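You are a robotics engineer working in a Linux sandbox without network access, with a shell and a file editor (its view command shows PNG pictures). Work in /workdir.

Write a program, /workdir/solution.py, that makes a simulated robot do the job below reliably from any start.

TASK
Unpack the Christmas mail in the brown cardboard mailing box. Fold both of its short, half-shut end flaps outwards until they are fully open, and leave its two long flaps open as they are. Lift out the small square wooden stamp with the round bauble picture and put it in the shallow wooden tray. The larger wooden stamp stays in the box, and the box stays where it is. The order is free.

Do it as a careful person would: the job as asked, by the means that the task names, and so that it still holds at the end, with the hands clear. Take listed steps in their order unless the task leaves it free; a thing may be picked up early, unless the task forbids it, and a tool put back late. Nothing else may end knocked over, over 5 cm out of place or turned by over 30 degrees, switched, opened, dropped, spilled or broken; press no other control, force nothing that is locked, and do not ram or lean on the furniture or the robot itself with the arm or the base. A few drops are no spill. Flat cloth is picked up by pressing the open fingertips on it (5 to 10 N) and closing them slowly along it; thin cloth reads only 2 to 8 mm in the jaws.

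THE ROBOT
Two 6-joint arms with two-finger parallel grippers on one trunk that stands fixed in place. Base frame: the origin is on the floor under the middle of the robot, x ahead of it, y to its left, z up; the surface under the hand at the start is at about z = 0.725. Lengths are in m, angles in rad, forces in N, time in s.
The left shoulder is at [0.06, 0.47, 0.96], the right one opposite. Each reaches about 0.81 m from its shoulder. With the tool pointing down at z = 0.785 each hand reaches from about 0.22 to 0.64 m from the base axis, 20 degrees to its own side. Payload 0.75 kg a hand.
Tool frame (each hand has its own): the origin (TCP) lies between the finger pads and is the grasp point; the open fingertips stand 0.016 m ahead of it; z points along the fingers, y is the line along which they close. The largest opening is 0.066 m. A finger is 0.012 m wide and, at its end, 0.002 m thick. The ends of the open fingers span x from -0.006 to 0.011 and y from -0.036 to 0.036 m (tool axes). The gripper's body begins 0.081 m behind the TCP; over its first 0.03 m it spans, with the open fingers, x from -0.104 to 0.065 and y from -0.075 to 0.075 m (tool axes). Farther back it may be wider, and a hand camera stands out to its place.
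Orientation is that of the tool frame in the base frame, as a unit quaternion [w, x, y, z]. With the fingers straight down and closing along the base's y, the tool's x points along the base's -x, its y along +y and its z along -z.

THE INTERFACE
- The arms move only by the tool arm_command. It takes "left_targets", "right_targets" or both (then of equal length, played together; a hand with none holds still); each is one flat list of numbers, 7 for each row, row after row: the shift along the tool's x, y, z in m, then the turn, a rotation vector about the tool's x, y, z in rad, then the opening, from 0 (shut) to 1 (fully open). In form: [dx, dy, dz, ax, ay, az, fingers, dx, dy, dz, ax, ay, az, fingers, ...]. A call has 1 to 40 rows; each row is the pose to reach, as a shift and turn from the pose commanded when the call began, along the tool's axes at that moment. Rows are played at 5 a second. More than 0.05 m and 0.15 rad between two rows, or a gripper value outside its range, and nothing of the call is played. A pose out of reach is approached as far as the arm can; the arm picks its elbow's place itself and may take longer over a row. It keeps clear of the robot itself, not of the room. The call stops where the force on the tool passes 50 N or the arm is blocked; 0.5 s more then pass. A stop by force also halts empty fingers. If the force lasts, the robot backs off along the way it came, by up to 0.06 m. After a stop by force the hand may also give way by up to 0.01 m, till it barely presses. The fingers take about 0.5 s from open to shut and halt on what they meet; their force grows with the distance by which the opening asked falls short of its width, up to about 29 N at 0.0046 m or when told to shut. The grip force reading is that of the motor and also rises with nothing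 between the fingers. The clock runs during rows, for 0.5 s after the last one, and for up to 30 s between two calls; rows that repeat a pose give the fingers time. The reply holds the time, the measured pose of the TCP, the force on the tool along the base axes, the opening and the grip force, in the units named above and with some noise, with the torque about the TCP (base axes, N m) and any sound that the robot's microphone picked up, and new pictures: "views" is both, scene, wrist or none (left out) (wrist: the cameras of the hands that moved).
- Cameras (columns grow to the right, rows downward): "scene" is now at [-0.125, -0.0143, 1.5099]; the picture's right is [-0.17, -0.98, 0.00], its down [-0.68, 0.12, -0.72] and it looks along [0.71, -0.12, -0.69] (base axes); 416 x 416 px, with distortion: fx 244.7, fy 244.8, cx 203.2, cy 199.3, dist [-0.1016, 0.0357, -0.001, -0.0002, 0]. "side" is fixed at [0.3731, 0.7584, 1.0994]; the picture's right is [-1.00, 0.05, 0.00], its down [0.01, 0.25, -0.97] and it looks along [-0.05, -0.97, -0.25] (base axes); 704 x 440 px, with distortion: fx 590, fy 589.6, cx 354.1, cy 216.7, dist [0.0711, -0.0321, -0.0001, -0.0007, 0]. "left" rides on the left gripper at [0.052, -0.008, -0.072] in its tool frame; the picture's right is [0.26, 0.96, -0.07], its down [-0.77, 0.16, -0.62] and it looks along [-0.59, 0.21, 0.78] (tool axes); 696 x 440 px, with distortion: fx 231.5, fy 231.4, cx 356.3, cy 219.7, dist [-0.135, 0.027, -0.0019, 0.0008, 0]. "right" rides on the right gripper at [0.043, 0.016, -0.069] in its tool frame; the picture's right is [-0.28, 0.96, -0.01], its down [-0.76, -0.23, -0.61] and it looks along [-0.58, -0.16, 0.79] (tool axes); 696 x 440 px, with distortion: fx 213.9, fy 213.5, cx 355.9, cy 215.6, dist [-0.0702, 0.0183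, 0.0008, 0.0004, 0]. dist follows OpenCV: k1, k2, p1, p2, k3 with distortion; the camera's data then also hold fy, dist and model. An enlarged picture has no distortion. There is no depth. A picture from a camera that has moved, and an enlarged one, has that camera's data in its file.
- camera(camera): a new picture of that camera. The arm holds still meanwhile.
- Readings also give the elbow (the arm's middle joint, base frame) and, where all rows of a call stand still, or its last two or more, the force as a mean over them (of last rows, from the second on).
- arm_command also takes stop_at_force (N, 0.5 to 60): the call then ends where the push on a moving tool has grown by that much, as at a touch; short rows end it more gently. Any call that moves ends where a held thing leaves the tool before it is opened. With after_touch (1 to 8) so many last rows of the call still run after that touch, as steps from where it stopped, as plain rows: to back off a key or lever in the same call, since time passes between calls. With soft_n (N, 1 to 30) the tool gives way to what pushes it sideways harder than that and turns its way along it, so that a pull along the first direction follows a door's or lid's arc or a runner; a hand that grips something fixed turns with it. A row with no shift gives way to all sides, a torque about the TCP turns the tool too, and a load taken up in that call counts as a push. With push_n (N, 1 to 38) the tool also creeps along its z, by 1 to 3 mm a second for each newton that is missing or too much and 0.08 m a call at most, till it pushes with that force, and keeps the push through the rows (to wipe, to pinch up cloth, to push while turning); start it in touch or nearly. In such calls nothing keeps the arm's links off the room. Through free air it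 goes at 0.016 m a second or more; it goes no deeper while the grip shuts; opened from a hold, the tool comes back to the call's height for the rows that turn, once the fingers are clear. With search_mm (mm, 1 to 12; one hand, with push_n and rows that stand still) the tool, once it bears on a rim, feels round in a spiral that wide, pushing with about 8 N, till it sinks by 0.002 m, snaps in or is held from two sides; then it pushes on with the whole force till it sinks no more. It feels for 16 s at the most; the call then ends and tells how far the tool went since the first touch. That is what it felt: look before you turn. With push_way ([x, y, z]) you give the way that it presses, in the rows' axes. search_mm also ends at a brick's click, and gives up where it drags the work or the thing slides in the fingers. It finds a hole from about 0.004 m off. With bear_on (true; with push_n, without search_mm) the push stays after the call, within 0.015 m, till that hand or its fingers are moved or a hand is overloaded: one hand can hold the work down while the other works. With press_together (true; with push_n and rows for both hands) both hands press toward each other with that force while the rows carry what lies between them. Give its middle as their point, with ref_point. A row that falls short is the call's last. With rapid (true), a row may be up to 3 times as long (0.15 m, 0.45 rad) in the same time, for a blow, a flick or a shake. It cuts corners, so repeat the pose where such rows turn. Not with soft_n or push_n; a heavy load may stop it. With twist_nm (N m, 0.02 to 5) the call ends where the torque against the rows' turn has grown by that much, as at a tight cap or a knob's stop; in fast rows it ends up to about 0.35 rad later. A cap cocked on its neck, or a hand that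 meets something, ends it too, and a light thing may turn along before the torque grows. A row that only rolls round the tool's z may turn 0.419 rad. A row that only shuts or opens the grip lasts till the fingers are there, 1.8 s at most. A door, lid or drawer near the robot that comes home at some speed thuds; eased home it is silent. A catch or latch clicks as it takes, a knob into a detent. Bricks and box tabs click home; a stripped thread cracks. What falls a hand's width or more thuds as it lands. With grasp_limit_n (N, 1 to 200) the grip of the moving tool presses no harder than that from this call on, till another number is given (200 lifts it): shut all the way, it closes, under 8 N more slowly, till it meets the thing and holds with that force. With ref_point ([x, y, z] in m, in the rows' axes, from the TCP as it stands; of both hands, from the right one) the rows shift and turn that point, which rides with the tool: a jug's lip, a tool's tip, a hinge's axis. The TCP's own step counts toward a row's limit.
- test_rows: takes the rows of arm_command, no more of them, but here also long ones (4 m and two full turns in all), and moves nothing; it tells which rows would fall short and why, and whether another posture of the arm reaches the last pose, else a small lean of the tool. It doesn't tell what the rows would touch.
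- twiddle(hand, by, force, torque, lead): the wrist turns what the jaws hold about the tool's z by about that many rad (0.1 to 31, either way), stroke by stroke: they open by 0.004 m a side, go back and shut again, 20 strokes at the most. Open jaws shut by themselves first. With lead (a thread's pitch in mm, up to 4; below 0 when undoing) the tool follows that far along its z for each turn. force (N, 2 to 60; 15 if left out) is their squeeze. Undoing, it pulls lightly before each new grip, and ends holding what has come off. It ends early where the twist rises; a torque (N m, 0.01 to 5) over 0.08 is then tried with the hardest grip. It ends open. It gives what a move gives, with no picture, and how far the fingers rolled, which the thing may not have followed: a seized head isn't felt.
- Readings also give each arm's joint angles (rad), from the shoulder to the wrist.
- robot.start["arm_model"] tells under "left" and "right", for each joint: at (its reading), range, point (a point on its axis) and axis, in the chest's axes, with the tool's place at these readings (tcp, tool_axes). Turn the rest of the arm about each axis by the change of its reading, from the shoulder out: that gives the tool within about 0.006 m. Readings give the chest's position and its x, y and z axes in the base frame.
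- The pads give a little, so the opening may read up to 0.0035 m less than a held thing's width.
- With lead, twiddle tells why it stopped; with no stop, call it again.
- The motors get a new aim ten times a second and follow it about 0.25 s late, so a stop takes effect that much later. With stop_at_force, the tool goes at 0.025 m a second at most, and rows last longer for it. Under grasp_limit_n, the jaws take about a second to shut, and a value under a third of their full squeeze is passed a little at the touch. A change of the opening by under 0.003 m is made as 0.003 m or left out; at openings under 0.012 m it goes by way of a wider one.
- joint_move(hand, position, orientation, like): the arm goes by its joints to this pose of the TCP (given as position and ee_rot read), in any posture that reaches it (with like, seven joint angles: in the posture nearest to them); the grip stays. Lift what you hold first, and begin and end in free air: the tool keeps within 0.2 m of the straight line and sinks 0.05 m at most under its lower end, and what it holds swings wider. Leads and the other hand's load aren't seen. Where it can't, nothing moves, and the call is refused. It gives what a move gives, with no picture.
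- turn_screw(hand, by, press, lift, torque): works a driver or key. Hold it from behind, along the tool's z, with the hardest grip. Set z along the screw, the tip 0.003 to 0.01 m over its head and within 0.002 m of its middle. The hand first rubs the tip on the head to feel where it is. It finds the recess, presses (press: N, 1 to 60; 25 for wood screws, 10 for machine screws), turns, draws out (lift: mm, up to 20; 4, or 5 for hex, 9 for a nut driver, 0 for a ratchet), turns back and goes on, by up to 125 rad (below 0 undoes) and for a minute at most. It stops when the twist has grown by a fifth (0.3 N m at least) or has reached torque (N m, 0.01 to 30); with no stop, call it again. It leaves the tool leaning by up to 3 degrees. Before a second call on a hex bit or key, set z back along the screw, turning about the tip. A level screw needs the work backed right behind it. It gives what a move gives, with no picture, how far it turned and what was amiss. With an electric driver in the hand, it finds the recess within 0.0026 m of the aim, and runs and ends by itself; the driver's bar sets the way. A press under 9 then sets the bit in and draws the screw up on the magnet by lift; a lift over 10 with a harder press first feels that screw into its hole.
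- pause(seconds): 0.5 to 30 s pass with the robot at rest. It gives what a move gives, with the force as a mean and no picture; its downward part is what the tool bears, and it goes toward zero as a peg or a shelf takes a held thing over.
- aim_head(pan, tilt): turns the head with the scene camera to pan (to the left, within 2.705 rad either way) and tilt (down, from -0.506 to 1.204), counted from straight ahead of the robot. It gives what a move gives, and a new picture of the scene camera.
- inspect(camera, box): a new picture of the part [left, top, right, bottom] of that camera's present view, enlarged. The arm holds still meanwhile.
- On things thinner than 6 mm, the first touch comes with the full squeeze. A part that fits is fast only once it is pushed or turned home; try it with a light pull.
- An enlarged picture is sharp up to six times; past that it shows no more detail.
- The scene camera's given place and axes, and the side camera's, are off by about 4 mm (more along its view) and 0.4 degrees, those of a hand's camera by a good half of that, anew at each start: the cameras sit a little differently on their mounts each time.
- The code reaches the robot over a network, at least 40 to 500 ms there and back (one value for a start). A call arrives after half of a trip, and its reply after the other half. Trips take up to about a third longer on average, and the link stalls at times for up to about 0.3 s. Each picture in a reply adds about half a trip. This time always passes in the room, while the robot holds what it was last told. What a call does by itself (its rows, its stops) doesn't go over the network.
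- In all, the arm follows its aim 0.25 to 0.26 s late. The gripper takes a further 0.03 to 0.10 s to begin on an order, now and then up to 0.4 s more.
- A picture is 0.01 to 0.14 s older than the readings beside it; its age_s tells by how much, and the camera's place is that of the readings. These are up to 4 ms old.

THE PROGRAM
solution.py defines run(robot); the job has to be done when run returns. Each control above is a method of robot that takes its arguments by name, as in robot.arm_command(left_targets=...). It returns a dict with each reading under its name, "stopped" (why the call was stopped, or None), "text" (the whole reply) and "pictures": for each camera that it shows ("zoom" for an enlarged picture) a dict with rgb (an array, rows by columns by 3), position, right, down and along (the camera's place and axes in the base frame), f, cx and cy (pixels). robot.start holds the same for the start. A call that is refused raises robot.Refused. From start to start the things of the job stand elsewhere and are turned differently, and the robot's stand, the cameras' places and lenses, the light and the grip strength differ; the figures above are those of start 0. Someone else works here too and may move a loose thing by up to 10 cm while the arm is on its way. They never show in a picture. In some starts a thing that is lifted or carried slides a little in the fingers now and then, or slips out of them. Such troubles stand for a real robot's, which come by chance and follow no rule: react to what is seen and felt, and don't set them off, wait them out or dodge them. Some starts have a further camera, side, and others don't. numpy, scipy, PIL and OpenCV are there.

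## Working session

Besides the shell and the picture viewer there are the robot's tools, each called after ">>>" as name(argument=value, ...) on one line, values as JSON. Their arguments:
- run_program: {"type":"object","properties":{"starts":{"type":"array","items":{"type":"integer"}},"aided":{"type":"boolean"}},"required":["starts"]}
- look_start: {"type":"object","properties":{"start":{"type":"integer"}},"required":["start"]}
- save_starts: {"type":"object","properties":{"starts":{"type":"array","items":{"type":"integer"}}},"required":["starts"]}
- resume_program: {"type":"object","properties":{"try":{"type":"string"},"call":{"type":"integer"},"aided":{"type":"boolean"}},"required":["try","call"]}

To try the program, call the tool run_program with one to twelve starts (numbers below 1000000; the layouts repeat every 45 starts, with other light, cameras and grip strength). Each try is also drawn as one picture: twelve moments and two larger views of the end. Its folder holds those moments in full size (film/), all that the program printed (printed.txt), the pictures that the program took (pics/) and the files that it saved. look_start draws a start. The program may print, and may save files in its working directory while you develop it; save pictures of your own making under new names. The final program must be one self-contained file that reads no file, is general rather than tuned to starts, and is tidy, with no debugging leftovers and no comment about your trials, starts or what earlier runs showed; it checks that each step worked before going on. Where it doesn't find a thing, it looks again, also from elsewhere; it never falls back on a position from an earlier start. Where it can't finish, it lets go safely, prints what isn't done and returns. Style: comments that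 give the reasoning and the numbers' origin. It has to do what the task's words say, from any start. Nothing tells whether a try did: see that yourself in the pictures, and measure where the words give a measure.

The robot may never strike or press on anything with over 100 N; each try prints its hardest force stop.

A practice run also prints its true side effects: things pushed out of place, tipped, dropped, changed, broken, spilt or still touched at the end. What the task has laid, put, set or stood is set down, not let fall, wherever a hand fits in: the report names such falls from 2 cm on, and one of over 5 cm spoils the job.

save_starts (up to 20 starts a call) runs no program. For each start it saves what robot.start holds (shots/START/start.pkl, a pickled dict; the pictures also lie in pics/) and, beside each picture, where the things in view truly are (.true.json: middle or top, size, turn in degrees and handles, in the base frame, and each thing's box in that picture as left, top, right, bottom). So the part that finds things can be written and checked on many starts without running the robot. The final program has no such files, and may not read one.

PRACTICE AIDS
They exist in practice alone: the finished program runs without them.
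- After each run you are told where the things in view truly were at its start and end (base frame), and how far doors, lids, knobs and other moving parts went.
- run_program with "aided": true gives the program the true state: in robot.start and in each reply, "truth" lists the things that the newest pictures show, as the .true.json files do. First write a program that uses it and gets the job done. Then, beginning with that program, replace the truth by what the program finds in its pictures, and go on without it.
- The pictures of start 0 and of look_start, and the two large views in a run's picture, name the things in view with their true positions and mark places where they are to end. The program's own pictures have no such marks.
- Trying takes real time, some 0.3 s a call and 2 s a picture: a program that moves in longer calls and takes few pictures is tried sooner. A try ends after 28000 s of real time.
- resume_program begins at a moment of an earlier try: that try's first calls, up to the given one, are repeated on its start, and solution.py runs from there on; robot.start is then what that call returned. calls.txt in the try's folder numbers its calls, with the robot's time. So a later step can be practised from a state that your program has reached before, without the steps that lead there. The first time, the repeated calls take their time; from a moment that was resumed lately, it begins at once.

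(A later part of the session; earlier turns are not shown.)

```bash
cd /workdir/dev; ls; ls ../runs | tail -20; wc -l p*.py; cat build.sh; cat tail.py
```

```text
a1.py
a2.py
a3.py
a4.py
a5.py
a6.py
a7.py
a8.py
a9.py
b1.py
b2.py
b3.py
b4.py
b5.py
b6.py
build.sh
c1.py
c2.py
clean.py
common.py
dbg.py
kin.py
lib0.py
o1.txt
o2.txt
old
p1_vision.py
p2_arm.py
p3_plan.py
p4_job.py
replay.py
res.py
s2.py
sc0.png
sc1.png
sc2.png
show.sh
summ.py
summ.txt
t1.py
tail.py
v.png
vis0.py
x_pics.py
012_start124
012_start131
012_start91
012_start92
012_start94
012_start95
013_start0
013_start104
013_start11
013_start110
014_start104
014_start106
014_start108
014_start11
014_start116
014_start120
014_start93
014_start96
014_start97
014_start98
  635 p1_vision.py
  160 p2_arm.py
  156 p3_plan.py
  333 p4_job.py
 1284 total
#!/bin/bash
cd /workdir/dev
cat p1_vision.py p2_arm.py p3_plan.py p4_job.py > clean.py
if [ "$1" = final ]; then cp clean.py ../solution.py; else cat clean.py $1 tail.py > ../solution.py; fi
python3 -c "exec(open('/workdir/solution.py').read())"


# ---- practice logging ----
import pickle as _pk, time as _tm
np.set_printoptions(suppress=True,linewidth=200,precision=3)
_L=[]; _log=[]; _depth=[0]; _T={}
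def _say(*a): _log.append('%3d '%len(_L)+'  '*_depth[0]+' '.join(str(x) for x in a))
def _f(x):
    if isinstance(x,Arm): return x.side
    if isinstance(x,Offset): return 'off(%.0f %.0f %.0f|%.1f %.1f %.1f)'%(x.x*1e3,x.y*1e3,x.z*1e3,x.ax/DEG,x.ay/DEG,x.az/DEG)
    if isinstance(x,Box): return 'box(%.3f %.3f %.3f y%.1f %.3f %.3f %.3f L%.0f R%.0f F%.0f B%.0f)'%(x.x,x.y,x.z,x.yaw/DEG,x.length,x.width,x.height,x.left/DEG,x.right/DEG,x.front/DEG,x.back/DEG)
    if isinstance(x,Tray): return 'tray(%.3f %.3f y%.1f %.3f %.3f %.3f)'%(x.x,x.y,x.yaw/DEG,x.length,x.width,x.height)
    if isinstance(x,Stamp): return '%s(%.3f %.3f %.3f y%.1f s%.4f)'%(type(x).__name__,x.x,x.y,x.z,x.yaw/DEG,x.side)
    if isinstance(x,Plan): return 'plan(%s %.4f %s z%s %s)'%(x.arm.side,x.score,x.work[0][0],x.work[0][1][:,2],np.array(x.hold))
    if isinstance(x,(float,np.floating)): return '%.3f'%x
    if isinstance(x,(str,bool,int,np.bool_)) or x is None: return str(x)
    if isinstance(x,np.ndarray) and x.size==3: return str(x)
    if isinstance(x,(tuple,list)) and len(x)<3: return '['+' '.join(_f(y) for y in x)+']'
    return '.'
def _wrap(owner,name,after=None,quiet=False):
    fn=owner[name] if isinstance(owner,dict) else getattr(owner,name)
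    def w(*a,**k):
        if not quiet: _say('>',name,*[_f(x) for x in a])
        _depth[0]+=1; t=_tm.time()
        try: r=fn(*a,**k)
        except Exception as e:
            _depth[0]-=1; _say('!',name,repr(e)); raise
        _depth[0]-=1
        if r is not None or after or quiet: _say('<',name,_f(r),after(r,*a) if after else '','%.0fs'%(_tm.time()-t))
        return r
    if isinstance(owner,dict): owner[name]=w
    else: setattr(owner,name,w)
def _true(*names): return ' TRUE '+' '.join('%s %s %s %s %s'%(_T[n]['centre'],_T[n].get('foot_top_z',''),_T[n].get('size',''),[_T[n][k] for k in ('yaw','tilt','now') if k in _T[n]],'') for n in names if n in _T) if _T else ''
def _bx(): return ' %s %s'%([_T['mailing box %s flap'%n]['now'] for n in ('left','right')],[_T['mailing box'][k] for k in ('centre','yaw','tilt')]) if _T else ''
def _ag(v,j): return 'box %.2f tray %.2f'%(agreement(j.box.blocks(),v,j.tray.blocks()),agreement(j.tray.blocks(),v,j.box.blocks()))
_after={'confirm':lambda r,j,*_:'' if not r else '%.2f %.2f '%(agreement(j.box.blocks(),j.box_view),agreement(j.tray.blocks(),j.tray_view,j.box.blocks()))+_f(j.box)+_f(j.tray)+(' TRUE %s %s %s'%([_T['mailing box %s flap'%n]['now'] for n in ('left','right')],_T['mailing box']['centre'],_T['mailing box']['yaw']) if _T else ''),
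 'measure_height':lambda r,j:_f(j.box)+_f(j.arms[0].offset)+_true('mailing box'),'calibrate':lambda r,j,a:_f(a.offset),
 'look':lambda r,j,a,*_:_f(a.offset)+_ag(r,j),'sight_stamp':lambda r,j,*_:_f(j.stamp)+_true('bauble stamp'),'locate_stamp':lambda r,j,*_:_f(j.stamp)+_true('bauble stamp')}
for _n,_v in list(vars(Job).items()):
    if callable(_v) and _n not in ('__init__','nearest','travel','park','zoom','container_of','view_from_above','views_into_box','approach','other'): _wrap(Job,_n,_after.get(_n),_n in ('look','confirm','sight_stamp'))
for _n in ('flap',): _wrap(Planner,_n,quiet=True)
_wrap(Arm,'grip',lambda r,a,*g:'%s width %.4f at %s'%(a.side,a.width,a.pose[0]),True)
_wrap(Arm,'touch_down',lambda r,a:'%s'%a.pose[0])
_wrap(Arm,'move',lambda r,a,*p:'%s %s err %s'%(a.side,p[-1][0],np.round(1000*(a.pose[0]-p[-1][0])))+_bx(),True)
_wrap(globals(),'fit',lambda r,t,v,*_:_f(t[0])+str(len(v)),True)
class _Rec:
    def __init__(s,r): s._r=r; s.start=r.start; s.Refused=r.Refused
    def __getattr__(s,n):
        def call(**k):
            r=getattr(s._r,n)(**k); _L.append((n,k,r))
            for t in r.get('truth') or []: _T[t['name']+('_top' if 'top' in t else '')]=t
            if 'sound' in r.get('text','').lower() or 'heard' in r.get('text','').lower(): _say('SOUND',[l for l in r['text'].split('\n') if 'sound' in l.lower() or 'heard' in l.lower()])
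            return r
        return call
_run=run
def run(robot):
    try: _run(_Rec(robot))
    finally:
        open('log.txt','w').write('\n'.join(_log)+'\n')
        _pk.dump((robot.start,_L),open('rec.pkl','wb'))
```

```bash
cd /workdir/dev; cat p4_job.py
```

```text
# ---------------------------------------------------------------------------------------------
# The job
# ---------------------------------------------------------------------------------------------

FLAP_OPEN = 114 * DEG  # as far out as the wider of the two open long flaps
ROUNDS = 12  # three or four for the flaps, two carries and the last look; the rest are retries


class Job:
    def __init__(self, robot):
        self.robot = robot
        self.arms = Arm(robot, "left"), Arm(robot, "right")
        self.white = white_of(robot.start["pictures"]["scene"]["rgb"])
        self.calibration = {}
        self.box = self.tray = self.stamp = self.side = self.grasp = self.planner = None
        self.head = self.box_view = self.tray_view = None
        self.doubted = self.set_down = False
        self.undone = ["the left flap", "the right flap", "the stamp"]

    def nearest(self, thing):
        return sorted(self.arms, key=lambda arm: np.linalg.norm(arm.shoulder - thing.place))

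    # Moving about

    def travel(self, arm, pose):
        """Straight up out of whatever the hand is in, then across above the box."""
        if self.planner and arm.pose[0][2] < self.planner.safe_z - 0.02:
            arm.move(*self.planner.way_up(arm, arm.pose))
        if not arm.holds and arm.gap < OPENING:
            arm.grip(OPENING)
        arm.move(pose)

    def park(self, arm):
        """Ahead of its own shoulder, high and a little outwards, a hand hides nothing."""
        place = arm.shoulder * [1, 1.1, 1] + [0.26, 0, 0.14]
        if np.linalg.norm(arm.pose[0] - place) > 0.03:
            self.travel(arm, (place, DOWN))

    # Looking with the head

    def zoom(self, point, half):
        """An enlarged head picture that shows half metres to each side of a point."""
        reach = half / np.linalg.norm(point - self.head.eye) * self.head.focal[0]
        middle = np.clip(self.head.project(point), reach, np.array(self.head.brown.shape[::-1]) - reach)
        box = [int(v) for v in (*(middle - reach), *(middle + reach))]
        return View(self.robot.inspect(camera="scene", box=box)["pictures"]["zoom"], self.white)

    def search_table(self, pan):
        """Find box and tray anywhere on the part of the table that the head is turned to."""
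        # Till a hand has measured it, the table is taken as a forearm under the starting hands.
        z = self.box.z if self.box else np.mean(
            [self.robot.start[arm.side + "_position"][2] for arm in self.arms]) - 0.29
        flaps = {"left": self.box.left, "right": self.box.right} if self.box else {}
        self.head = View(self.robot.aim_head(pan=pan, tilt=0.9)["pictures"]["scene"], self.white)
        area = Thing(*turn(Z * pan) @ [0.5, 0, z], 0)
        view = self.zoom(area.place, 0.62)
        patches = brown_rectangles(view, area)
        box = find_box(view, patches, **flaps)
        tray = box and find_tray(view, patches, box)
        if tray and self.planner:  # they were moved, and keep the sizes already measured
            box, tray = (replace(old, x=new.x, y=new.y, yaw=new.yaw)
                         for old, new in ((self.box, box), (self.tray, tray)))
        return tray and self.confirm(box, tray)

    def confirm(self, box, tray):
        """Fit both in closer pictures, measure the flaps, and keep the result if it is good."""
        box, tray = replace(box), replace(tray)
        box_view, tray_view = (self.zoom(thing.place + 0.03 * Z, 0.28) for thing in (box, tray))
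        if not self.planner:
            fit_shape(box, box_view, NEAR)
            fit_shape(tray, tray_view, NEAR)
        for reaches in (NEAR, WIDE):
            fit_place(box, box_view, reaches, tray)
            # Right fits score 0.83 or more; a box that is some centimetres off, up to 0.7.
            if measure_flaps(box, box_view) > 0.75 and fit_place(tray, tray_view, reaches, box) > 0.7:
                self.box, self.tray, self.box_view, self.tray_view = box, tray, box_view, tray_view
                return True
        return False

    def survey(self):
        """With the hands out of the way, see where box and tray now are and how the flaps stand."""
        for arm in self.arms:
            self.park(arm)
        known = self.planner and self.confirm(self.box, self.tray)
        if not known and not any(self.search_table(pan) for pan in (0.0, 0.3, -0.3)):
            raise Trouble("the box and the tray were not both found")
        if not self.planner:
            self.measure_height()
        self.planner = Planner(self.box, self.tray)

    # Looking with the hands

    def view_from_above(self, arm, point, z):
        """The hand camera sees past the fingers when the TCP stands a little short of the point."""
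        self.travel(arm, arm.leaned(np.array([point[0] - 0.04, point[1], z]), DOWN))
        return arm.view()

    def views_into_box(self, arm):
        along = 0.04 * self.box.axes[:, 1]
        return [self.view_from_above(arm, self.box.place + shift, self.box.top + 0.09)
                for shift in (along, -along)]

    def measure_height(self):
        """The head alone can't tell a near, small box from a far, large one; with a hand it can."""
        arm, eye = self.nearest(self.box)[0], self.box_view.eye
        view = self.view_from_above(arm, self.box.place, arm.pose[0][2])
        results = []
        for z in self.box.z + np.arange(-0.12, 0.13, 0.03):
            box, view.offset = self.box.at_height(z, eye), Offset()
            score = fit([box], [self.box_view, view], [(box, "x y z length width height", 0.1),
                        *view.offset.unknown()], WIDE, self.tray.at_height(z, eye).blocks())
            results.append((score, box, view.offset))
        score, box, view.offset = max(results, key=lambda result: result[0])
        if score < 0.68:  # right heights score 0.8 or more, wrong ones up to 0.65
            raise Trouble("the hand and the head don't agree on the box")
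        self.box, arm.offset = box, view.offset
        views = [view] + self.views_into_box(arm)
        free = [(box, "x y z length width height", 0.02), (box, "yaw front back", 0.05),
                (box, "end_flap long_flap", 0.01), *arm.offset.unknown()]
        free += [entry for view in views for entry in view.own_offset.unknown(0.15)]
        fit([box], [self.box_view] + views, free, NEAR, self.tray.at_height(box.z, eye).blocks())
        self.tray = self.tray.at_height(box.z, eye)
        self.calibration[arm] = arm.offset

    def calibrate(self, arm):
        """Find how the second hand lies, from how it sees the tray and the box."""
        between = (self.tray.place + self.box.place) / 2 - 0.08 * X
        views = [self.view_from_above(arm, point, self.planner.safe_z + 0.04)
                 for point in (self.tray.place - 0.04 * X, between)]
        results = []
        for z, ax, ay in itertools.product((-0.01, 0.01), (-0.04, 0.04), (-0.04, 0.04)):
            tray, offset = replace(self.tray), Offset(z=z, ax=ax, ay=ay)
            free = offset.unknown(2)
            for view in views:
                view.offset, view.own_offset = offset, Offset()
                free += view.own_offset.unknown(0.15)
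            fit([self.box, tray], views, free, WIDE)
            # These views also tell the tray's height, which the head sees poorly.
            free += [(tray, "x y length width height", 0.005), (tray, "z", 0.002)]
            score = fit([self.box, tray], [self.tray_view] + views, free, NEAR)
            results.append((score, tray, offset))
        score, tray, offset = max(results, key=lambda result: result[0])
        if score < 0.58:  # right fits score 0.65 or more, most wrong ones up to 0.5
            raise Trouble(f"the {arm.side} hand doesn't see box and tray where they were")
        self.tray, arm.offset, self.calibration[arm] = tray, offset, offset

    def look(self, arm, at):
        """Correct the hand's offset for this posture, and see that a thing hasn't been moved."""
        view, things, results = arm.view(), [self.box, self.tray], []
        for share, reaches in ((0.3, NEAR), (0.5, WIDE)):
            view.offset = replace(self.calibration[arm])
            results.append((fit(things, [view], view.offset.unknown(share), reaches), view.offset))
        view.offset = max(results, key=lambda result: result[0])[1]
        in_place = not at or agreement(at.blocks(), view, things[isinstance(at, Box)].blocks()) > 0.6
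        # After one doubt the head has looked again, and it is the better judge.
        self.doubted = not in_place and not self.doubted
        if self.doubted:
            raise Trouble(f"the {type(at).__name__.lower()} may no longer be where it was")
        arm.offset = view.offset
        return view

    def approach(self, plan, thing):
        if plan.arm not in self.calibration:
            self.calibrate(plan.arm)
        self.travel(plan.arm, plan.way_in[0])
        self.look(plan.arm, thing)
        if any(plan.arm.spare_reach(pose) < -0.005 for pose in plan.work):
            raise Trouble(f"the {plan.arm.side} hand lies otherwise than was planned for")

    # The flaps

    def open_flap(self, name):
        plan = self.planner.flap(self.arms, name)
        if not plan:
            raise Trouble(f"no hand gets at the {name} flap")
        arm = plan.arm
        self.approach(plan, self.box)
        arm.move(*plan.way_in[1:])
        arm.settle(plan.way_in[-1], 0.003)
        try:
            for number, pose in enumerate(plan.work):  # a call for each, so that no error adds up
                if number == plan.close_at:
                    arm.settle(pose, 0.003)
                    # The last steps are the least that the gripper makes, so the box isn't jerked.
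                    arm.grip(*FLAP_GAP + 0.0032 * np.array([14, 10, 7, 5, 4, 3, 2, 1, 0]))
                else:
                    arm.move(pose, step=0.01)
        finally:
            arm.grip(OPENING)
        arm.move(*plan.way_out)

    # The stamp

    def container_of(self, point):
        return next((thing for thing in (self.box, self.tray) if thing.covers(point)), None)

    def stamp_in_box(self):
        """Two views from above place it in height too; it may lie on the larger stamp or not."""
        arm, box = self.nearest(self.box)[0], self.box
        views = self.views_into_box(arm)
        for view in views:
            view.offset = replace(self.calibration[arm])
            fit([box], [view], view.offset.unknown(0.15), NEAR, self.tray.blocks())
        grid = plane(replace(box, z=box.z + CARD + 2 * Stamp.THICK), box.width / 2, box.length / 2, 0.001)
        for view in views:
            stamp = find_bauble(view, grid, box.blocks())
            if stamp:
                fit_stamp(stamp, views, box.blocks(), {"z side": 0.005})
                return stamp
        return None

    def stamp_near(self, point):
        """Look with the head for the stamp on the table or in the tray, within 12 cm of a point."""
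        area = Thing(*point[:2], self.box.z + Stamp.THICK + Tray.BOARD * self.tray.covers(point), 0)
        return find_bauble(self.zoom(area.place, 0.14), plane(area, 0.12, 0.12, 0.001),
                           self.planner.blocks, self.stamp and self.stamp.side)

    def locate_stamp(self):
        stamp = None
        if self.stamp and not self.box.covers(self.stamp.place):
            stamp = self.stamp_near(self.stamp.place)
        stamp = stamp or self.stamp_in_box()
        if not stamp:
            raise Trouble("the bauble stamp was not found")
        self.stamp = stamp

    def sight_stamp(self, view):
        """Place the stamp as this hand sees it; its known size tells how far off it is."""
        old = self.stamp
        new = find_bauble(view, plane(old, 0.05, 0.05, 0.001), self.planner.blocks, old.side)
        if not new or np.linalg.norm(new.place - old.place) > 0.02:
            raise Trouble("the stamp is no longer where it was")
        new.side = self.side or old.side
        fit_stamp(new, [view], self.planner.blocks, {"z": 0.005, "side": 0.0005 if self.side else 0.001})
        self.stamp = new

    def pick(self, plan):
        arm, (yaw, *hold) = plan.arm, plan.hold
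        self.approach(plan, self.container_of(self.stamp.place))
        arm.move(*plan.way_in[1:])
        self.sight_stamp(arm.view())
        p, R = holding(self.stamp.place, yaw + wrap(self.stamp.yaw - yaw, np.pi / 2), *hold)
        arm.settle((p + (GRIP_DEPTH + 0.01) * Z, R))
        arm.move((p, R), step=0.008)
        if arm.pose[0][2] > p[2] + 0.003:
            arm.move((p, R), step=0.008)
        self.set_down = False
        arm.grip(0)
        if not 0.8 < arm.width / self.stamp.side < 1.15:
            arm.grip(OPENING)
            raise Trouble("the fingers did not close on the stamp's sides")
        self.side = self.side or arm.width + 0.001  # the pads give by about that much
        self.grasp = plan
        arm.move(*self.planner.way_up(arm, (p, R)))

    def deliver(self, plan):
        arm, (p, R) = plan.arm, plan.work[0]
        target = self.container_of(p)
        if target:
            self.approach(plan, target)
        else:
            self.travel(arm, plan.way_in[0])
        arm.move(*plan.way_in[1:], (p + 0.016 * Z, R))
        arm.touch_down()
        if arm.pose[0][2] > p[2] + 0.018:  # a stamp's thickness too high
            raise Trouble("something lies where the stamp was to go")
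        arm.grip(arm.width + 0.016)
        self.stamp.x, self.stamp.y, _ = p
        self.set_down = True
        arm.move(*self.planner.way_up(arm, arm.pose))

    def plan_delivery(self, grasp, table):
        """Into the tray if this hand reaches it, else onto the table for the other hand."""
        other = self.arms[grasp.arm is self.arms[0]]
        spots = [(cost + 0.1 * np.linalg.norm(p - self.tray.place), p)
                 for cost, p in tray_spots(self.tray_view, self.tray, self.stamp.side)]
        plan = self.planner.put_down(grasp, self.stamp, spots)
        if not plan:
            spots = table_spots(table, self.middle, self.stamp.side)
            spots = [(cost + 0.03 * abs(p[1]), p) for cost, p in spots]
            plan = self.planner.put_down(grasp, self.stamp, spots, other)
        return plan

    @property
    def middle(self):
        """The part of the table where the two arms' reaches overlap."""
        return Thing(0.35, 0, self.box.z, 0)

    def carry_stamp(self, table):
        held = any(arm.holds for arm in self.arms)
        grasps = [self.grasp] if held else (self.planner.grasp(arm, self.stamp)
                                            for arm in self.nearest(self.tray))
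        for grasp in filter(None, grasps):
            delivery = self.plan_delivery(grasp, table)
            if delivery:
                self.park(self.arms[grasp.arm is self.arms[0]])
                if not held:
                    self.pick(grasp)
                self.deliver(delivery)
                return
        raise Trouble("no hand can take the stamp toward the tray")

    def advance(self):
        """Look at how things stand, and do the next thing that is still to do."""
        self.survey()
        flaps = [name for name in ("left", "right") if getattr(self.box, name) < FLAP_OPEN]
        self.undone = [f"the {name} flap" for name in flaps] + ["the stamp"]
        held = any(arm.holds for arm in self.arms)
        if flaps and not held:
            self.open_flap(flaps[0])
            return
        table = self.zoom(self.middle.place, 0.28)
        if not held:
            self.locate_stamp()
        if self.set_down and self.tray.covers(self.stamp.place, -0.02):
            self.undone.remove("the stamp")
        else:
            self.carry_stamp(table)


def run(robot):
    job = Job(robot)
    for _ in range(ROUNDS):
        try:
            job.advance()
        except (Trouble, robot.Refused) as trouble:
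            print("Trying again:", trouble)
        if not job.undone:
            print("Done: both end flaps are open and the bauble stamp lies in the tray.")
            return
    print("Not done:", ", ".join(job.undone))
```

```bash
cd /workdir/dev; cat p2_arm.py p3_plan.py
```

```text
# ---------------------------------------------------------------------------------------------
# The arms
# ---------------------------------------------------------------------------------------------

SPARE_REACH = 0.01  # kept for the corrections that a last look brings


class Arm:
    """A pose is (position, axes). It is a true one, as the head sees it, unless called read."""

    # Friction holds a joint till its aim is this far ahead, and the shoulder also sags. Both
    # are measured by moving to and fro; at the fingers the shoulder's part comes to 2 cm.
    PLAY = np.array([0.002, 0.017, 0.0045, 0.002, 0.0015, 0.002])
    SAG = np.array([0, 0.018, 0, 0, 0, 0])

    def __init__(self, robot, side):
        self.robot, self.side = robot, side
        model = robot.start["arm_model"][side]
        chain = np.array([*np.array(model["point"])[[1, 3, 5]], model["tcp"]])
        self.shoulder = chain[0] + robot.start["chest position"]
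        self.upper, self.fore, self.hand = np.linalg.norm(np.diff(chain, axis=0), axis=1)
        self.wrist_range = np.array(model["range"])[4:, 1]
        self.play, self.lead = self.PLAY.copy(), self.SAG.copy()
        self.offset, self.gap = Offset(), OPENING
        self.white = white_of(robot.start["pictures"][side]["rgb"])
        self.note(robot.start)

    def note(self, reply):
        w, *xyz = reply[self.side + "_ee_rot"]
        self.read = np.array(reply[self.side + "_position"]), Rotation.from_quat([*xyz, w]).as_matrix()
        self.width = reply[self.side + "_grip_width"]

    @property
    def pose(self):
        return self.offset.true(*self.read)

    def joints(self, p, R):
        """Swing, shoulder, elbow and three wrist angles for a read pose, with the elbow up."""
        wrist = p - self.hand * R[:, 2] - self.shoulder
        far, a, b = np.linalg.norm(wrist), self.upper, self.fore
        elbow = np.arccos(np.clip((far ** 2 - a ** 2 - b ** 2) / (2 * a * b), -1, 1))
        shoulder = np.arccos(wrist[2] / far) - np.arctan2(b * np.sin(elbow), a + b * np.cos(elbow))
        swing = np.arctan2(wrist[1], wrist[0])
        W = (turn(Z * swing) @ turn(Y * (shoulder + elbow))).T @ R
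        return np.array([swing, shoulder, elbow, np.arctan2(W[1, 2], W[0, 2]),
                         np.arccos(np.clip(W[2, 2], -1, 1)), np.arctan2(W[2, 1], -W[2, 0])])

    def forward(self, q):
        upper = turn(Z * q[0]) @ turn(Y * q[1])
        fore = upper @ turn(Y * q[2])
        R = fore @ turn(Z * q[3]) @ turn(Y * q[4]) @ turn(Z * q[5])
        return self.shoulder + (self.upper * upper + self.fore * fore + self.hand * R)[:, 2], R

    def spare_reach(self, pose):
        """In metres, below 0 if out of reach; 0.1 rad to a stop of the wrist counts as 5 mm."""
        p, R = self.offset.read(*pose)
        far = np.linalg.norm(p - self.hand * R[:, 2] - self.shoulder)
        spare = self.upper + self.fore - 0.01 - far  # it stops 1 cm short of a straight arm
        if spare < 0:
            return spare
        wrist = self.joints(p, R)[3:]
        bend = wrist[1] - 0.1  # a straight wrist would spin round
        return min(spare, 0.05 * min(bend, *(self.wrist_range - 0.02 - np.abs(wrist))))

    def leaned(self, p, R, spare=SPARE_REACH, most=60):
        """The pose, with the wrist leaned toward the shoulder as far as the reach demands."""
        axis = unit(np.cross(p - self.shoulder, Z))
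        poses = ((p, turn(axis * lean * DEG) @ R) for lean in range(0, most + 1, 2))
        return next((pose for pose in poses if self.spare_reach(pose) > spare), (p, R))

    def trace(self, poses, step):
        """Joint angles along straight lines. The hand turns as even joint moves would turn it,
        so it never takes the way through the wrist's stop."""
        p, R = self.read
        path = [self.joints(p, R)]
        for pose in poses:
            pose = self.leaned(*pose, spare=0, most=6)  # the offset may be newer than the plan
            if self.spare_reach(pose) < 0:
                raise Trouble(f"a pose is out of the {self.side} arm's reach")
            goal, R = self.offset.read(*pose)
            q, change = path[-1], self.joints(goal, R) - path[-1]
            axes = [self.forward(q + share * change)[1] for share in np.linspace(0, 1, 9)]
            turning = 8 * max(np.linalg.norm(turn_of(a.T @ b)) for a, b in zip(axes, axes[1:]))
            # A radian counts as 27 cm, which keeps the longest rows under the limit of 0.15 rad.
            count = int(max(np.linalg.norm(goal - p), 0.27 * max(turning, *np.abs(change))) / step) + 1
            # The soft joints overshoot a sudden stop, so each line eases in and out.
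            speeds = np.convolve(np.ones(count), np.ones(3 if count < 4 else 6))
            for share in np.cumsum(speeds) / speeds.sum():
                path.append(self.joints(p + share * (goal - p), self.forward(q + share * change)[1]))
            p = goal
        return path

    def send(self, rows):
        reply = self.robot.arm_command(**{self.side + "_targets": np.ravel(rows).tolist()})
        self.note(reply)
        if reply["stopped"]:
            self.lead = self.SAG.copy()  # a stop brings the aim back to where the arm is
            raise Trouble(f"the {self.side} arm stopped: {reply['stopped']}")

    def move(self, *poses, step=0.035):
        """Where a joint turns back, its play is taken up first, in rows of its own."""
        path = self.trace(poses, step)
        aims = [path[0] + self.lead]
        for q, ahead in zip(path, path[1:]):
            # The factor takes up all play within 2 mm of way, and little of it for mere noise.
            lead = np.clip(self.lead + 12 * (ahead - q), -self.play, self.play)
            if np.abs(lead - self.lead).sum() > 0.008:
                aims += [q + (self.lead + lead) / 2, q + lead]
            aims.append(ahead + lead)
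            self.lead = lead
        aims = [self.forward(aim - self.SAG) for aim in aims + aims[-1:]]  # one more to settle
        for first in range(0, len(aims) - 1, 40):
            origin, axes = aims[first]
            self.send([[*(p - origin) @ axes, *turn_of(axes.T @ R), self.gap / OPENING]
                       for p, R in aims[first + 1:first + 41]])

    def settle(self, pose, within=0.002):
        """Go to a pose in free air and correct what is left, learning the shoulder's play."""
        for _ in range(4):
            before, way = self.lead[1], np.linalg.norm(self.pose[0] - pose[0])
            self.move(pose)
            short = (self.joints(*self.offset.read(*pose)) - self.joints(*self.read))[1]
            if way < 0.12:  # on longer ways the sag changes too
                turned = (self.lead[1] - before) / (2 * self.play[1])
                self.play[1] = np.clip(self.play[1] + 0.3 * turned * short, 0.01, 0.028)
                self.lead[1] = np.clip(self.lead[1] + 0.3 * abs(turned) * short, -self.play[1], self.play[1])
            if np.linalg.norm(self.pose[0] - pose[0]) < within:
                break

    def touch_down(self):
        """Lower the hand till what it holds stands. Friction swamps the force reading, but the
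        soft arm then stays behind its aim, at about 0.5 N a millimetre."""
        R, behind, short = self.pose[1], np.zeros(6), 0.0
        for _ in range(8):
            aim = self.pose[0] - 0.008 * Z, R
            self.move(aim, step=0.004)
            behind += self.joints(*self.offset.read(*aim)) - self.joints(*self.read)
            short += self.pose[0][2] - aim[0][2]
            if short > 0.009:  # in free air it stays behind by 5 mm at most
                self.lead = self.lead + behind
                self.move(self.pose)  # takes the push off, so the hand won't drop as it opens
                return
        raise Trouble(f"the {self.side} hand found nothing to set the stamp on")

    @property
    def holds(self):
        return self.gap == 0 and self.width > 0.01

    def grip(self, *gaps):
        """Go through these openings, and wait at the last: the fingers may begin 0.5 s late."""
        gaps = np.minimum(gaps + 3 * gaps[-1:], OPENING)
        self.gap = gaps[-1]
        self.send([[0, 0, 0, 0, 0, 0, gap / OPENING] for gap in gaps])

    def view(self):
        self.note(self.robot.pause(seconds=0.5))
        picture = self.robot.camera(camera=self.side)["pictures"][self.side]
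        return View(picture, self.white, self.read, self.offset, 0 if self.holds else self.width)


# ---------------------------------------------------------------------------------------------
# Planning: of many ways to hold the hand, the plainest that is in reach and touches nothing else
# ---------------------------------------------------------------------------------------------

HAND = hand_points(OPENING)
PLATFORM = block([0, 0, 0.42], [0.36, 1.4, 0.84])  # the robot's own stand, as its head sees it
LEAST_ROOM, AMPLE_ROOM = 0.004, 0.02  # the hand's place is known to about 4 mm
FLAP_AIM = 121 * DEG  # a little farther out than the open long flaps
FLAP_GAP = CARD + 0.002  # the card is never squeezed, and can slide where the hand errs
FLAP_LAG = 7 * DEG  # behind the fingers: that play and the pads' give, over the 25 mm they cover
HOVER = 0.035  # this far above its grasp, the fingertips clear the stamp by 2 cm
GRIP_DEPTH = 0.016  # of the fingertips under the stamp's top: two thirds of its thickness


@dataclass
class Plan:
    arm: Arm
    way_in: list  # poses from above the box down to where the work begins
    work: list
    way_out: list
    score: float  # the room round the hand, less a cost for awkwardness
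    hold: tuple = ()  # yaw, lean, shift and tilt of a grasp
    close_at: int = None  # the pose of work at which the fingers close round a flap


def holding(place, yaw, lean, shift, tilt=0.0):
    """The hand's pose on a stamp. It leans about the line of closing, so the pads lie flat."""
    level = turn(Z * yaw)
    R = level @ turn(X * tilt) @ turn(-Y * lean) @ DOWN
    return place + level[:, 0] * shift - Z * GRIP_DEPTH - R[:, 2] * TIP, R


def best_plan(options, make):
    """Options are (cost in metres of room, arguments for make). None if none of them works."""
    best = None
    for cost, *arguments in sorted(options, key=lambda option: option[0]):
        if best and best.score >= AMPLE_ROOM - cost:
            break
        plan = make(*arguments)
        if plan and (not best or plan.score - cost > best.score):
            best = replace(plan, score=plan.score - cost)
    return best


class Planner:
    def __init__(self, box, tray):
        self.box, self.tray = box, tray
        self.safe_z = box.top + 0.06  # for the TCP: fingers and a stamp hang 3 cm lower
        self.blocks = self.obstacles()

    def obstacles(self, without=None):
        return np.array([*self.box.blocks(without), *self.tray.blocks(), PLATFORM])

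    def way_up(self, arm, pose):
        p, R = pose
        rises = np.linspace(HOVER, max(self.safe_z - p[2], HOVER), 4)
        return [arm.leaned(p + Z * rise, R) for rise in rises]

    def plan(self, arm, work, blocks, **details):
        if any(arm.spare_reach(pose) < SPARE_REACH for pose in work):
            return None
        room = self.room(arm, work, blocks)
        if room < LEAST_ROOM:
            return None
        way_in, way_out = self.way_up(arm, work[0])[::-1], self.way_up(arm, work[-1])
        if any(arm.spare_reach(pose) < SPARE_REACH for pose in way_in + way_out):
            return None
        room = min(room, self.room(arm, way_in + way_out * (len(work) > 1), blocks))
        return Plan(arm, way_in, work, way_out, room, **details) if room >= LEAST_ROOM else None

    @staticmethod
    def room(arm, poses, blocks):
        room = AMPLE_ROOM
        for p, R in poses:
            wrist = (p - arm.hand * R[:, 2])[None]  # a ball of 5 cm radius holds wrist and forearm
            room = min(room, distances(p + HAND @ R.T, blocks).min(), distances(wrist, blocks)[0] - 0.05)
            if room < LEAST_ROOM:
                break
        return room

    def flap(self, arms, name):
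        """One open finger lifts a low flap's edge till the hand has room to lie along the flap.
        The fingers then close round it and turn it about its hinge, as far as this arm reaches.

        A mere push would not do, since a stiff fold may hold better than the box's footing.
        """
        box, out, now = self.box, Box.OUTWARD[name], getattr(self.box, name)
        hinge, length, _ = box.flap(name)
        blocks = self.obstacles(name)

        def along(angle):
            return Z * np.sin(angle) - out * np.cos(angle)

        def make(arm, slope, lifted, turned, lean, shift):
            def pose_at(tip, angle, gap):
                R = box.axes @ turn(X * out[1] * (np.pi / 2 - angle)) @ turn(-Y * lean) @ DOWN
                inner_finger = R @ [0.002, -out[1] * gap / 2, TIP]
                return box.place + box.axes @ (hinge + tip + X * shift) - inner_finger, R

            # The tip passes the edge at 18 mm and then reaches 18 mm under it, some four times
            # what the hand's place is off. To turn the flap, the fingers cover half of it.
            tips = [length * along(now) - 0.018 * (out + Z)]
            if lifted > now + 5 * DEG:
                tips += [length * along(angle) - 0.018 * along(max(angle, slope))
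                         for angle in np.linspace(now, lifted, 3)]
            work = [pose_at(tip, slope, OPENING) for tip in tips]
            if slope >= lifted:
                for angle in np.linspace(slope, turned + FLAP_LAG, 2 + int((turned - slope) / 0.35)):
                    tip = length * (0.75 * along(angle - FLAP_LAG) - 0.25 * along(angle))
                    work.append(pose_at(tip, angle, 0))
            return self.plan(arm, work, blocks, close_at=len(tips))

        # An arm that can't reach steeply enough to close can still lift, with flatter fingers.
        stages = [(0.12 - 0.05 * lifted, slope * DEG, lifted, lifted)
                  for slope in (40, 25, 10) for lifted in (60 * DEG, 50 * DEG)]
        # Fingers that are steeper than the flap raise it as they close; past 20 degrees they
        # begin to shove the box. What one arm leaves short, the other takes over.
        for lead, short in itertools.product(np.arange(10, 51, 5) * DEG,
                                             np.array([0, 25, 35, 45, 55, 65]) * DEG):
            slope = np.clip(now + lead, 50 * DEG, FLAP_AIM + FLAP_LAG - short)
            cost = 0.01 * (slope - now) + 0.3 * max(slope - now - 20 * DEG, 0) ** 2
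            stages.append((cost + 0.01 * (short > 0) + 0.035 * short, slope, 50 * DEG, FLAP_AIM - short))
        choices = itertools.product(arms, set(stages), np.arange(0, 41, 8) * DEG, np.arange(-2, 3) * 0.012)
        return best_plan([(cost + 0.015 * lean + 0.15 * abs(shift), arm, *angles, lean, shift)
                          for arm, (cost, *angles), lean, shift in choices
                          if angles[-1] >= min(now + 15 * DEG, FLAP_AIM)], make)

    def grasp(self, arm, stamp):
        """A grasp by two opposite sides. Off the middle, or tilted, only for reach or room."""
        def make(yaw, lean, shift, tilt):
            return self.plan(arm, [holding(stamp.place, yaw, lean, shift, tilt)], self.blocks,
                             hold=(yaw, lean, shift, tilt))

        choices = itertools.product(wrap(stamp.yaw + np.arange(4) * np.pi / 2),
                                    np.array([-28, -20, -12, -8, -4, 0, 4, 8, 12, 20, 28]) * DEG,
                                    (-0.006, 0, 0.006), np.array([-6, 0, 6]) * DEG)
        return best_plan([(0.002 * abs(yaw) + 0.015 * abs(lean) + 0.6 * abs(shift) + 0.04 * abs(tilt),
                           yaw, lean, shift, tilt) for yaw, lean, shift, tilt in choices], make)

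    def put_down(self, grasp, stamp, spots, taker=None):
        """Where to set the held stamp, of spots (cost, point); a taker must be able to grasp it."""
        def make(spot, yaw, slant):
            there = Stamp(*(spot + Z * (Stamp.THICK + abs(slant) * stamp.side / 2)), yaw, stamp.side)
            plan = self.plan(grasp.arm, [holding(there.place, yaw, lean + slant, shift)], self.blocks)
            if plan and taker:
                onward = self.grasp(taker, there)
                return onward and replace(plan, score=min(plan.score, onward.score + 0.005))
            return plan

        # In a tight place it may land on an edge: at 12 degrees its middle then sinks by 5 mm.
        _, lean, shift, _ = grasp.hold
        choices = itertools.product(spots, np.arange(-180, 180, 30) * DEG, (-12 * DEG, 0, 12 * DEG))
        return best_plan([(cost + 0.001 * abs(yaw) + 0.04 * abs(slant), spot, yaw, slant)
                          for (cost, spot), yaw, slant in choices], make)
```

```bash
cd /workdir/dev; sed -n 1,330p p1_vision.py
```

```text
"""Unpack the mailing box: fold out its end flaps and put the bauble stamp in the tray.

The box, the tray and the stamp are modelled as a few blocks whose edges are fitted to the
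pictures. The head camera finds them; a hand camera adds the scale and tells how that hand
truly lies against its readings. As a rule neither arm reaches both the box and the tray, so
the left hand sets the stamp down on bare table between them and the right hand takes it on.
"""
import itertools
from dataclasses import dataclass, replace

import cv2
import numpy as np
from scipy.optimize import minimize
from scipy.spatial.transform import Rotation

X, Y, Z = np.eye(3)
DEG = np.pi / 180
DOWN = np.diag([-1.0, 1.0, -1.0])  # fingers down, closing along the base's y
OPENING = 0.066
TIP = 0.016  # the fingertips stand this far ahead of the TCP


class Trouble(Exception):
    """A step did not work; the text says which."""


def turn(vector):
    return cv2.Rodrigues(np.asarray(vector, float))[0]


def turn_of(matrix):
    return Rotation.from_matrix(matrix).as_rotvec()


def unit(vectors):
    return vectors / (np.linalg.norm(vectors, axis=-1, keepdims=True) + 1e-12)


def wrap(angle, period=2 * np.pi):
    return (angle + period / 2) % period - period / 2


# ---------------------------------------------------------------------------------------------
# Models. A block is a 4 x 3 array: its middle, then its three half axes.
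# ---------------------------------------------------------------------------------------------

CARD = 0.003  # single-wall corrugated card


def block(middle, size):
    return np.vstack([middle, np.diag(size) / 2])


def moved(blocks, p, R):
    blocks = np.array(blocks) @ R.T
    blocks[:, 0] += p
    return blocks


@dataclass
class Thing:
    x: float
    y: float
    z: float
    yaw: float

    @property
    def place(self):
        return np.array([self.x, self.y, self.z])

    @property
    def axes(self):
        return turn(Z * self.yaw)

    def local(self, points):
        return (points - self.place) @ self.axes

    def placed(self, blocks):
        return moved(blocks, self.place, self.axes)


@dataclass
class Container(Thing):
    """Stands on the table at height z, with its length along its own y."""
    length: float
    width: float
    height: float

    def walls(self, wall, floor, end_height):
        parts = [block(Z * floor / 2, [self.width, self.length, floor])]
        for side in (-1, 1):
            parts.append(block([side * (self.width - wall) / 2, 0, self.height / 2],
                               [wall, self.length, self.height]))
            parts.append(block([0, side * (self.length - wall) / 2, end_height / 2],
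                               [self.width, wall, end_height]))
        return parts

    def covers(self, points, margin=0.0):
        half = np.array([self.width, self.length]) / 2 + margin
        return (np.abs(self.local(points)[..., :2]) < half).all(-1)

    def at_height(self, z, eye):
        """The copy standing at height z that looks just the same from the eye."""
        k = (z - eye[2]) / (self.z - eye[2])
        x, y, _ = eye + k * (self.place - eye)
        return replace(self, x=x, y=y, z=z, length=k * self.length, width=k * self.width,
                       height=k * self.height)


@dataclass
class Box(Container):
    """Flap angles count from shut. These are first guesses; the pictures correct them."""
    left: float = 30 * DEG
    right: float = 30 * DEG
    front: float = 115 * DEG
    back: float = 100 * DEG
    end_flap: float = 0.43  # flap lengths over the box's width: a little under a half
    long_flap: float = 0.47

    OUTWARD = {"left": Y, "right": -Y, "front": -X, "back": X}

    @property
    def top(self):
        return self.z + self.height + self.long_flap * self.width

    def flap(self, name):
        """Hinge middle, length and half of the hinge line of a flap, in the box's frame."""
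        out = self.OUTWARD[name]
        if name in ("left", "right"):  # these fold in under the long flaps, between the walls
            return (out * (self.length - CARD) / 2 + Z * (self.height - CARD),
                    self.end_flap * self.width, X * (self.width / 2 - 2 * CARD))
        return (out * (self.width - CARD) / 2 + Z * self.height,
                self.long_flap * self.width, Y * (self.length - CARD) / 2)

    def blocks(self, without=None):
        parts = self.walls(CARD, CARD, self.height - CARD)
        for name, out in self.OUTWARD.items():
            if name != without:
                hinge, length, across = self.flap(name)
                cos, sin = np.cos(getattr(self, name)), np.sin(getattr(self, name))
                half = (Z * sin - out * cos) * length / 2
                parts.append([hinge + half, half, across, (out * sin + Z * cos) * CARD / 2])
        return self.placed(parts)


@dataclass
class Tray(Container):
    BOARD = 0.006  # thickness of its walls and its floor
    RIM = 0.004  # the rim is rounded, so its outline is that of a thinner wall

    def blocks(self):
        return self.placed(self.walls(self.RIM, self.BOARD, self.height))


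@dataclass
class Stamp(Thing):
    """Its place is the middle of its top face, the only face with clear edges all round."""
    side: float

    THICK = 0.023  # wood and rubber; good to 3 mm, and setting down feels for the rest
    RING = 0.306  # radius of the bauble in the picture over the stamp's side
    RING_SHIFT = 0.08  # it sits off the middle by this share, to leave room for its cap

    def blocks(self):
        return self.placed([block([0, 0, 0], [self.side, self.side, 0.0002])])


@dataclass
class Offset:
    """How a hand lies against its readings: a shift, and a turn about the TCP, in base axes."""
    x: float = 0.0
    y: float = 0.0
    z: float = 0.0
    ax: float = 0.0
    ay: float = 0.0
    az: float = 0.0

    def unknown(self, share=1.0):
        """Its numbers for a fit. The robot's description gives some millimetres and 2 to 6
        degrees; from one posture to another they change by a share of that."""
        return [(self, "x y z", share * 0.007), (self, "ax ay az", share * 0.06)]

    def true(self, p, R):
        return p + [self.x, self.y, self.z], turn([self.ax, self.ay, self.az]) @ R

    def read(self, p, R):
        return p - [self.x, self.y, self.z], turn([self.ax, self.ay, self.az]).T @ R


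def corners(blocks):
    signs = np.array(list(itertools.product((-1, 1), repeat=3)))
    return blocks[:, :1] + signs @ blocks[:, 1:]


def finger_blocks(gap):
    """The two wedge-shaped fingers as stairs, in the tool's frame."""
    parts = []
    for side, back in itertools.product((-1, 1), np.arange(1, 9) * 0.011):
        grown = min(back, 0.06)  # they widen over their first 6 cm, to 54 by 28 mm
        wide, thick = 0.012 + 0.7 * grown, 0.002 + 0.43 * grown
        parts.append(block([0.002, side * (gap + thick) / 2, TIP - back + 0.0055],
                           [wide, thick, 0.011]))
    return np.array(parts)


def hand_points(gap):
    """Points every 6 mm along the edges of the hand's parts, in the tool's frame.

    The spans are those of the robot's description; the shape between them is the hand's
    outline as seen from the side.
    """
    bracket = moved([block([0, 0, 0], [0.046, 0.044, 0.024])], [-0.084, 0, -0.112], turn(25 * DEG * Y))
    parts = [*finger_blocks(gap), *bracket,
             block([0, 0, -0.084], [0.04, 0.152, 0.024]),  # the fingers' rail
             block([0.043, 0, -0.082], [0.044, 0.056, 0.022]),  # the camera, on either hand
             block([-0.01, 0, -0.16], [0.1, 0.08, 0.1])]  # motor and wrist
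    points = []
    for part in corners(np.array(parts)):
        for a, bit in itertools.product(range(8), (1, 2, 4)):
            if not a & bit:
                count = int(np.linalg.norm(part[a] - part[a | bit]) / 0.006) + 1
                points.append(np.linspace(part[a], part[a | bit], count + 1))
    points = np.vstack(points)
    return points[np.unique(np.round(points / 0.005), axis=0, return_index=True)[1]]


def distances(points, blocks):
    """From each point to the nearest block; 0 inside one."""
    half = np.linalg.norm(blocks[:, 1:], axis=2)
    local = (points - blocks[:, :1]) @ unit(blocks[:, 1:]).transpose(0, 2, 1)
    return np.linalg.norm(np.maximum(np.abs(local) - half[:, None], 0), axis=2).min(0)


def first_hits(blocks, eye, points):
    """Where the ray to each point first meets a block: 1 at the point, inf if nowhere."""
    inverse = np.linalg.inv(blocks[:, 1:])
    origin, ray = (eye - blocks[:, :1]) @ inverse, (points - eye) @ inverse + 1e-12
    a, b = (-1 - origin) / ray, (1 - origin) / ray
    enter, leave = np.minimum(a, b).max(2), np.maximum(a, b).min(2)
    return np.where((enter < leave) & (enter > 0), enter, np.inf).min(0)


# ---------------------------------------------------------------------------------------------
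# Pictures, and fitting the models to them
# ---------------------------------------------------------------------------------------------

def sample(image, pixels):
    grid = pixels.astype(np.float32).reshape(len(pixels), -1, 2)
    values = cv2.remap(image, grid, None, cv2.INTER_LINEAR)
    return values.reshape(pixels.shape[:-1] + image.shape[2:])


def plane(thing, half_x, half_y, step):
    """A level grid of points round a thing's place; rows run along its x."""
    xs, ys = np.arange(-half_x, half_x, step), np.arange(-half_y, half_y, step)
    return thing.place + xs[:, None, None] * thing.axes[:, 0] + ys[:, None] * thing.axes[:, 1]


def white_of(rgb):
    """The table is the largest bright thing in a view from above, so it is the white card."""
    darkest = rgb.min(2)
    return np.maximum(np.median(rgb[darkest >= np.percentile(darkest, 75)], axis=0), 0.01)


class View:
    """A picture with its camera and that camera's white. A hand's also has the read tool pose."""

    def __init__(self, picture, white, tool=None, offset=None, gap=OPENING):
        self.eye = np.array(picture["position"], float)
        axes = np.array([picture["right"], picture["down"], picture["along"]]).T
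        self.axes = Rotation.from_matrix(axes).as_matrix()
        self.focal = np.array([picture["f"], picture.get("fy", picture["f"])])
        self.centre = np.array([picture["cx"], picture["cy"]])
        self.distortion = np.array(picture.get("dist", np.zeros(5)), float)
        self.tool, self.offset, self.own_offset = tool, offset, Offset()
        # What hides the view rides with the tool; 4 mm more covers the camera's mounting.
        self.in_the_way = finger_blocks(gap - 0.004) if gap else np.array(
            [*finger_blocks(0.036), block(Z * 0.012, [0.064, 0.064, 0.034])])

        rgb = cv2.GaussianBlur(np.float32(picture["rgb"] / white), (0, 0), 0.8)
        rgb /= white_of(rgb).mean()  # the exposure changes from picture to picture
        self.rgb = rgb
        self.tone = np.sqrt(180 * rgb + 8)  # the root evens out contrast in light and shade
        red, green, blue = cv2.split(cv2.GaussianBlur(rgb, (0, 0), 0.8))
        self.warmth = (red - blue) / (red + blue + 0.04)  # table 0, card and wood over 0.25
        self.brown = ((self.warmth > 0.2) & (red > 0.9 * green)).astype(np.float32)
        self.bare = ((np.abs(self.warmth) < 0.12) & (green > 0.45)).astype(np.float32)
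        # The robot is dark and colourless; edges on it or beside it are not the model's.
        robot = ((green < 0.3) & (self.warmth < 0.1)).astype(np.uint8)
        robot = cv2.morphologyEx(robot, cv2.MORPH_OPEN, np.ones((7, 7), np.uint8))
        self.clear = 1 - cv2.dilate(robot, np.ones((9, 9), np.uint8))

    def true_tool(self):
        return self.own_offset.true(*self.offset.true(*self.tool))

    def fingers(self):
        return () if self.tool is None else moved(self.in_the_way, *self.true_tool())

    def pose(self):
        if self.tool is None:
            return self.eye, self.axes
        p, R = self.true_tool()
        change = R @ self.tool[1].T
        return p + change @ (self.eye - self.tool[0]), change @ self.axes

    def project(self, points):
        eye, axes = self.pose()
        d = (points - eye) @ axes
        depth = np.maximum(d[..., 2], 1e-3)
        x, y = d[..., 0] / depth, d[..., 1] / depth
        k1, k2, p1, p2, k3 = self.distortion
        r2 = np.minimum(x * x + y * y, 6.0)  # the polynomial means nothing outside the picture
        gain = 1 + r2 * (k1 + r2 * (k2 + r2 * k3))
        bent = [x * gain + 2 * p1 * x * y + p2 * (r2 + 2 * x * x),
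                y * gain + 2 * p2 * x * y + p1 * (r2 + 2 * y * y)]
        return np.stack(bent, -1) * self.focal + self.centre


class Edges:
    """Points along the visible outlines of blocks, each matched to an edge in a picture."""

    def __init__(self, blocks, view, reach, others=(), gap=0.007):
        self.view = view
        eye, axes = view.pose()
        self.index, self.local, along = self.outlines(blocks, eye, gap)
        points = self.points(blocks)
        out = unit(np.cross(points - eye, along))
        out *= np.sign(np.sum(out * (points - blocks[self.index, 0]), 1))[:, None]

        # An edge shows where the ray that just misses it goes on for 5 mm or more.
```

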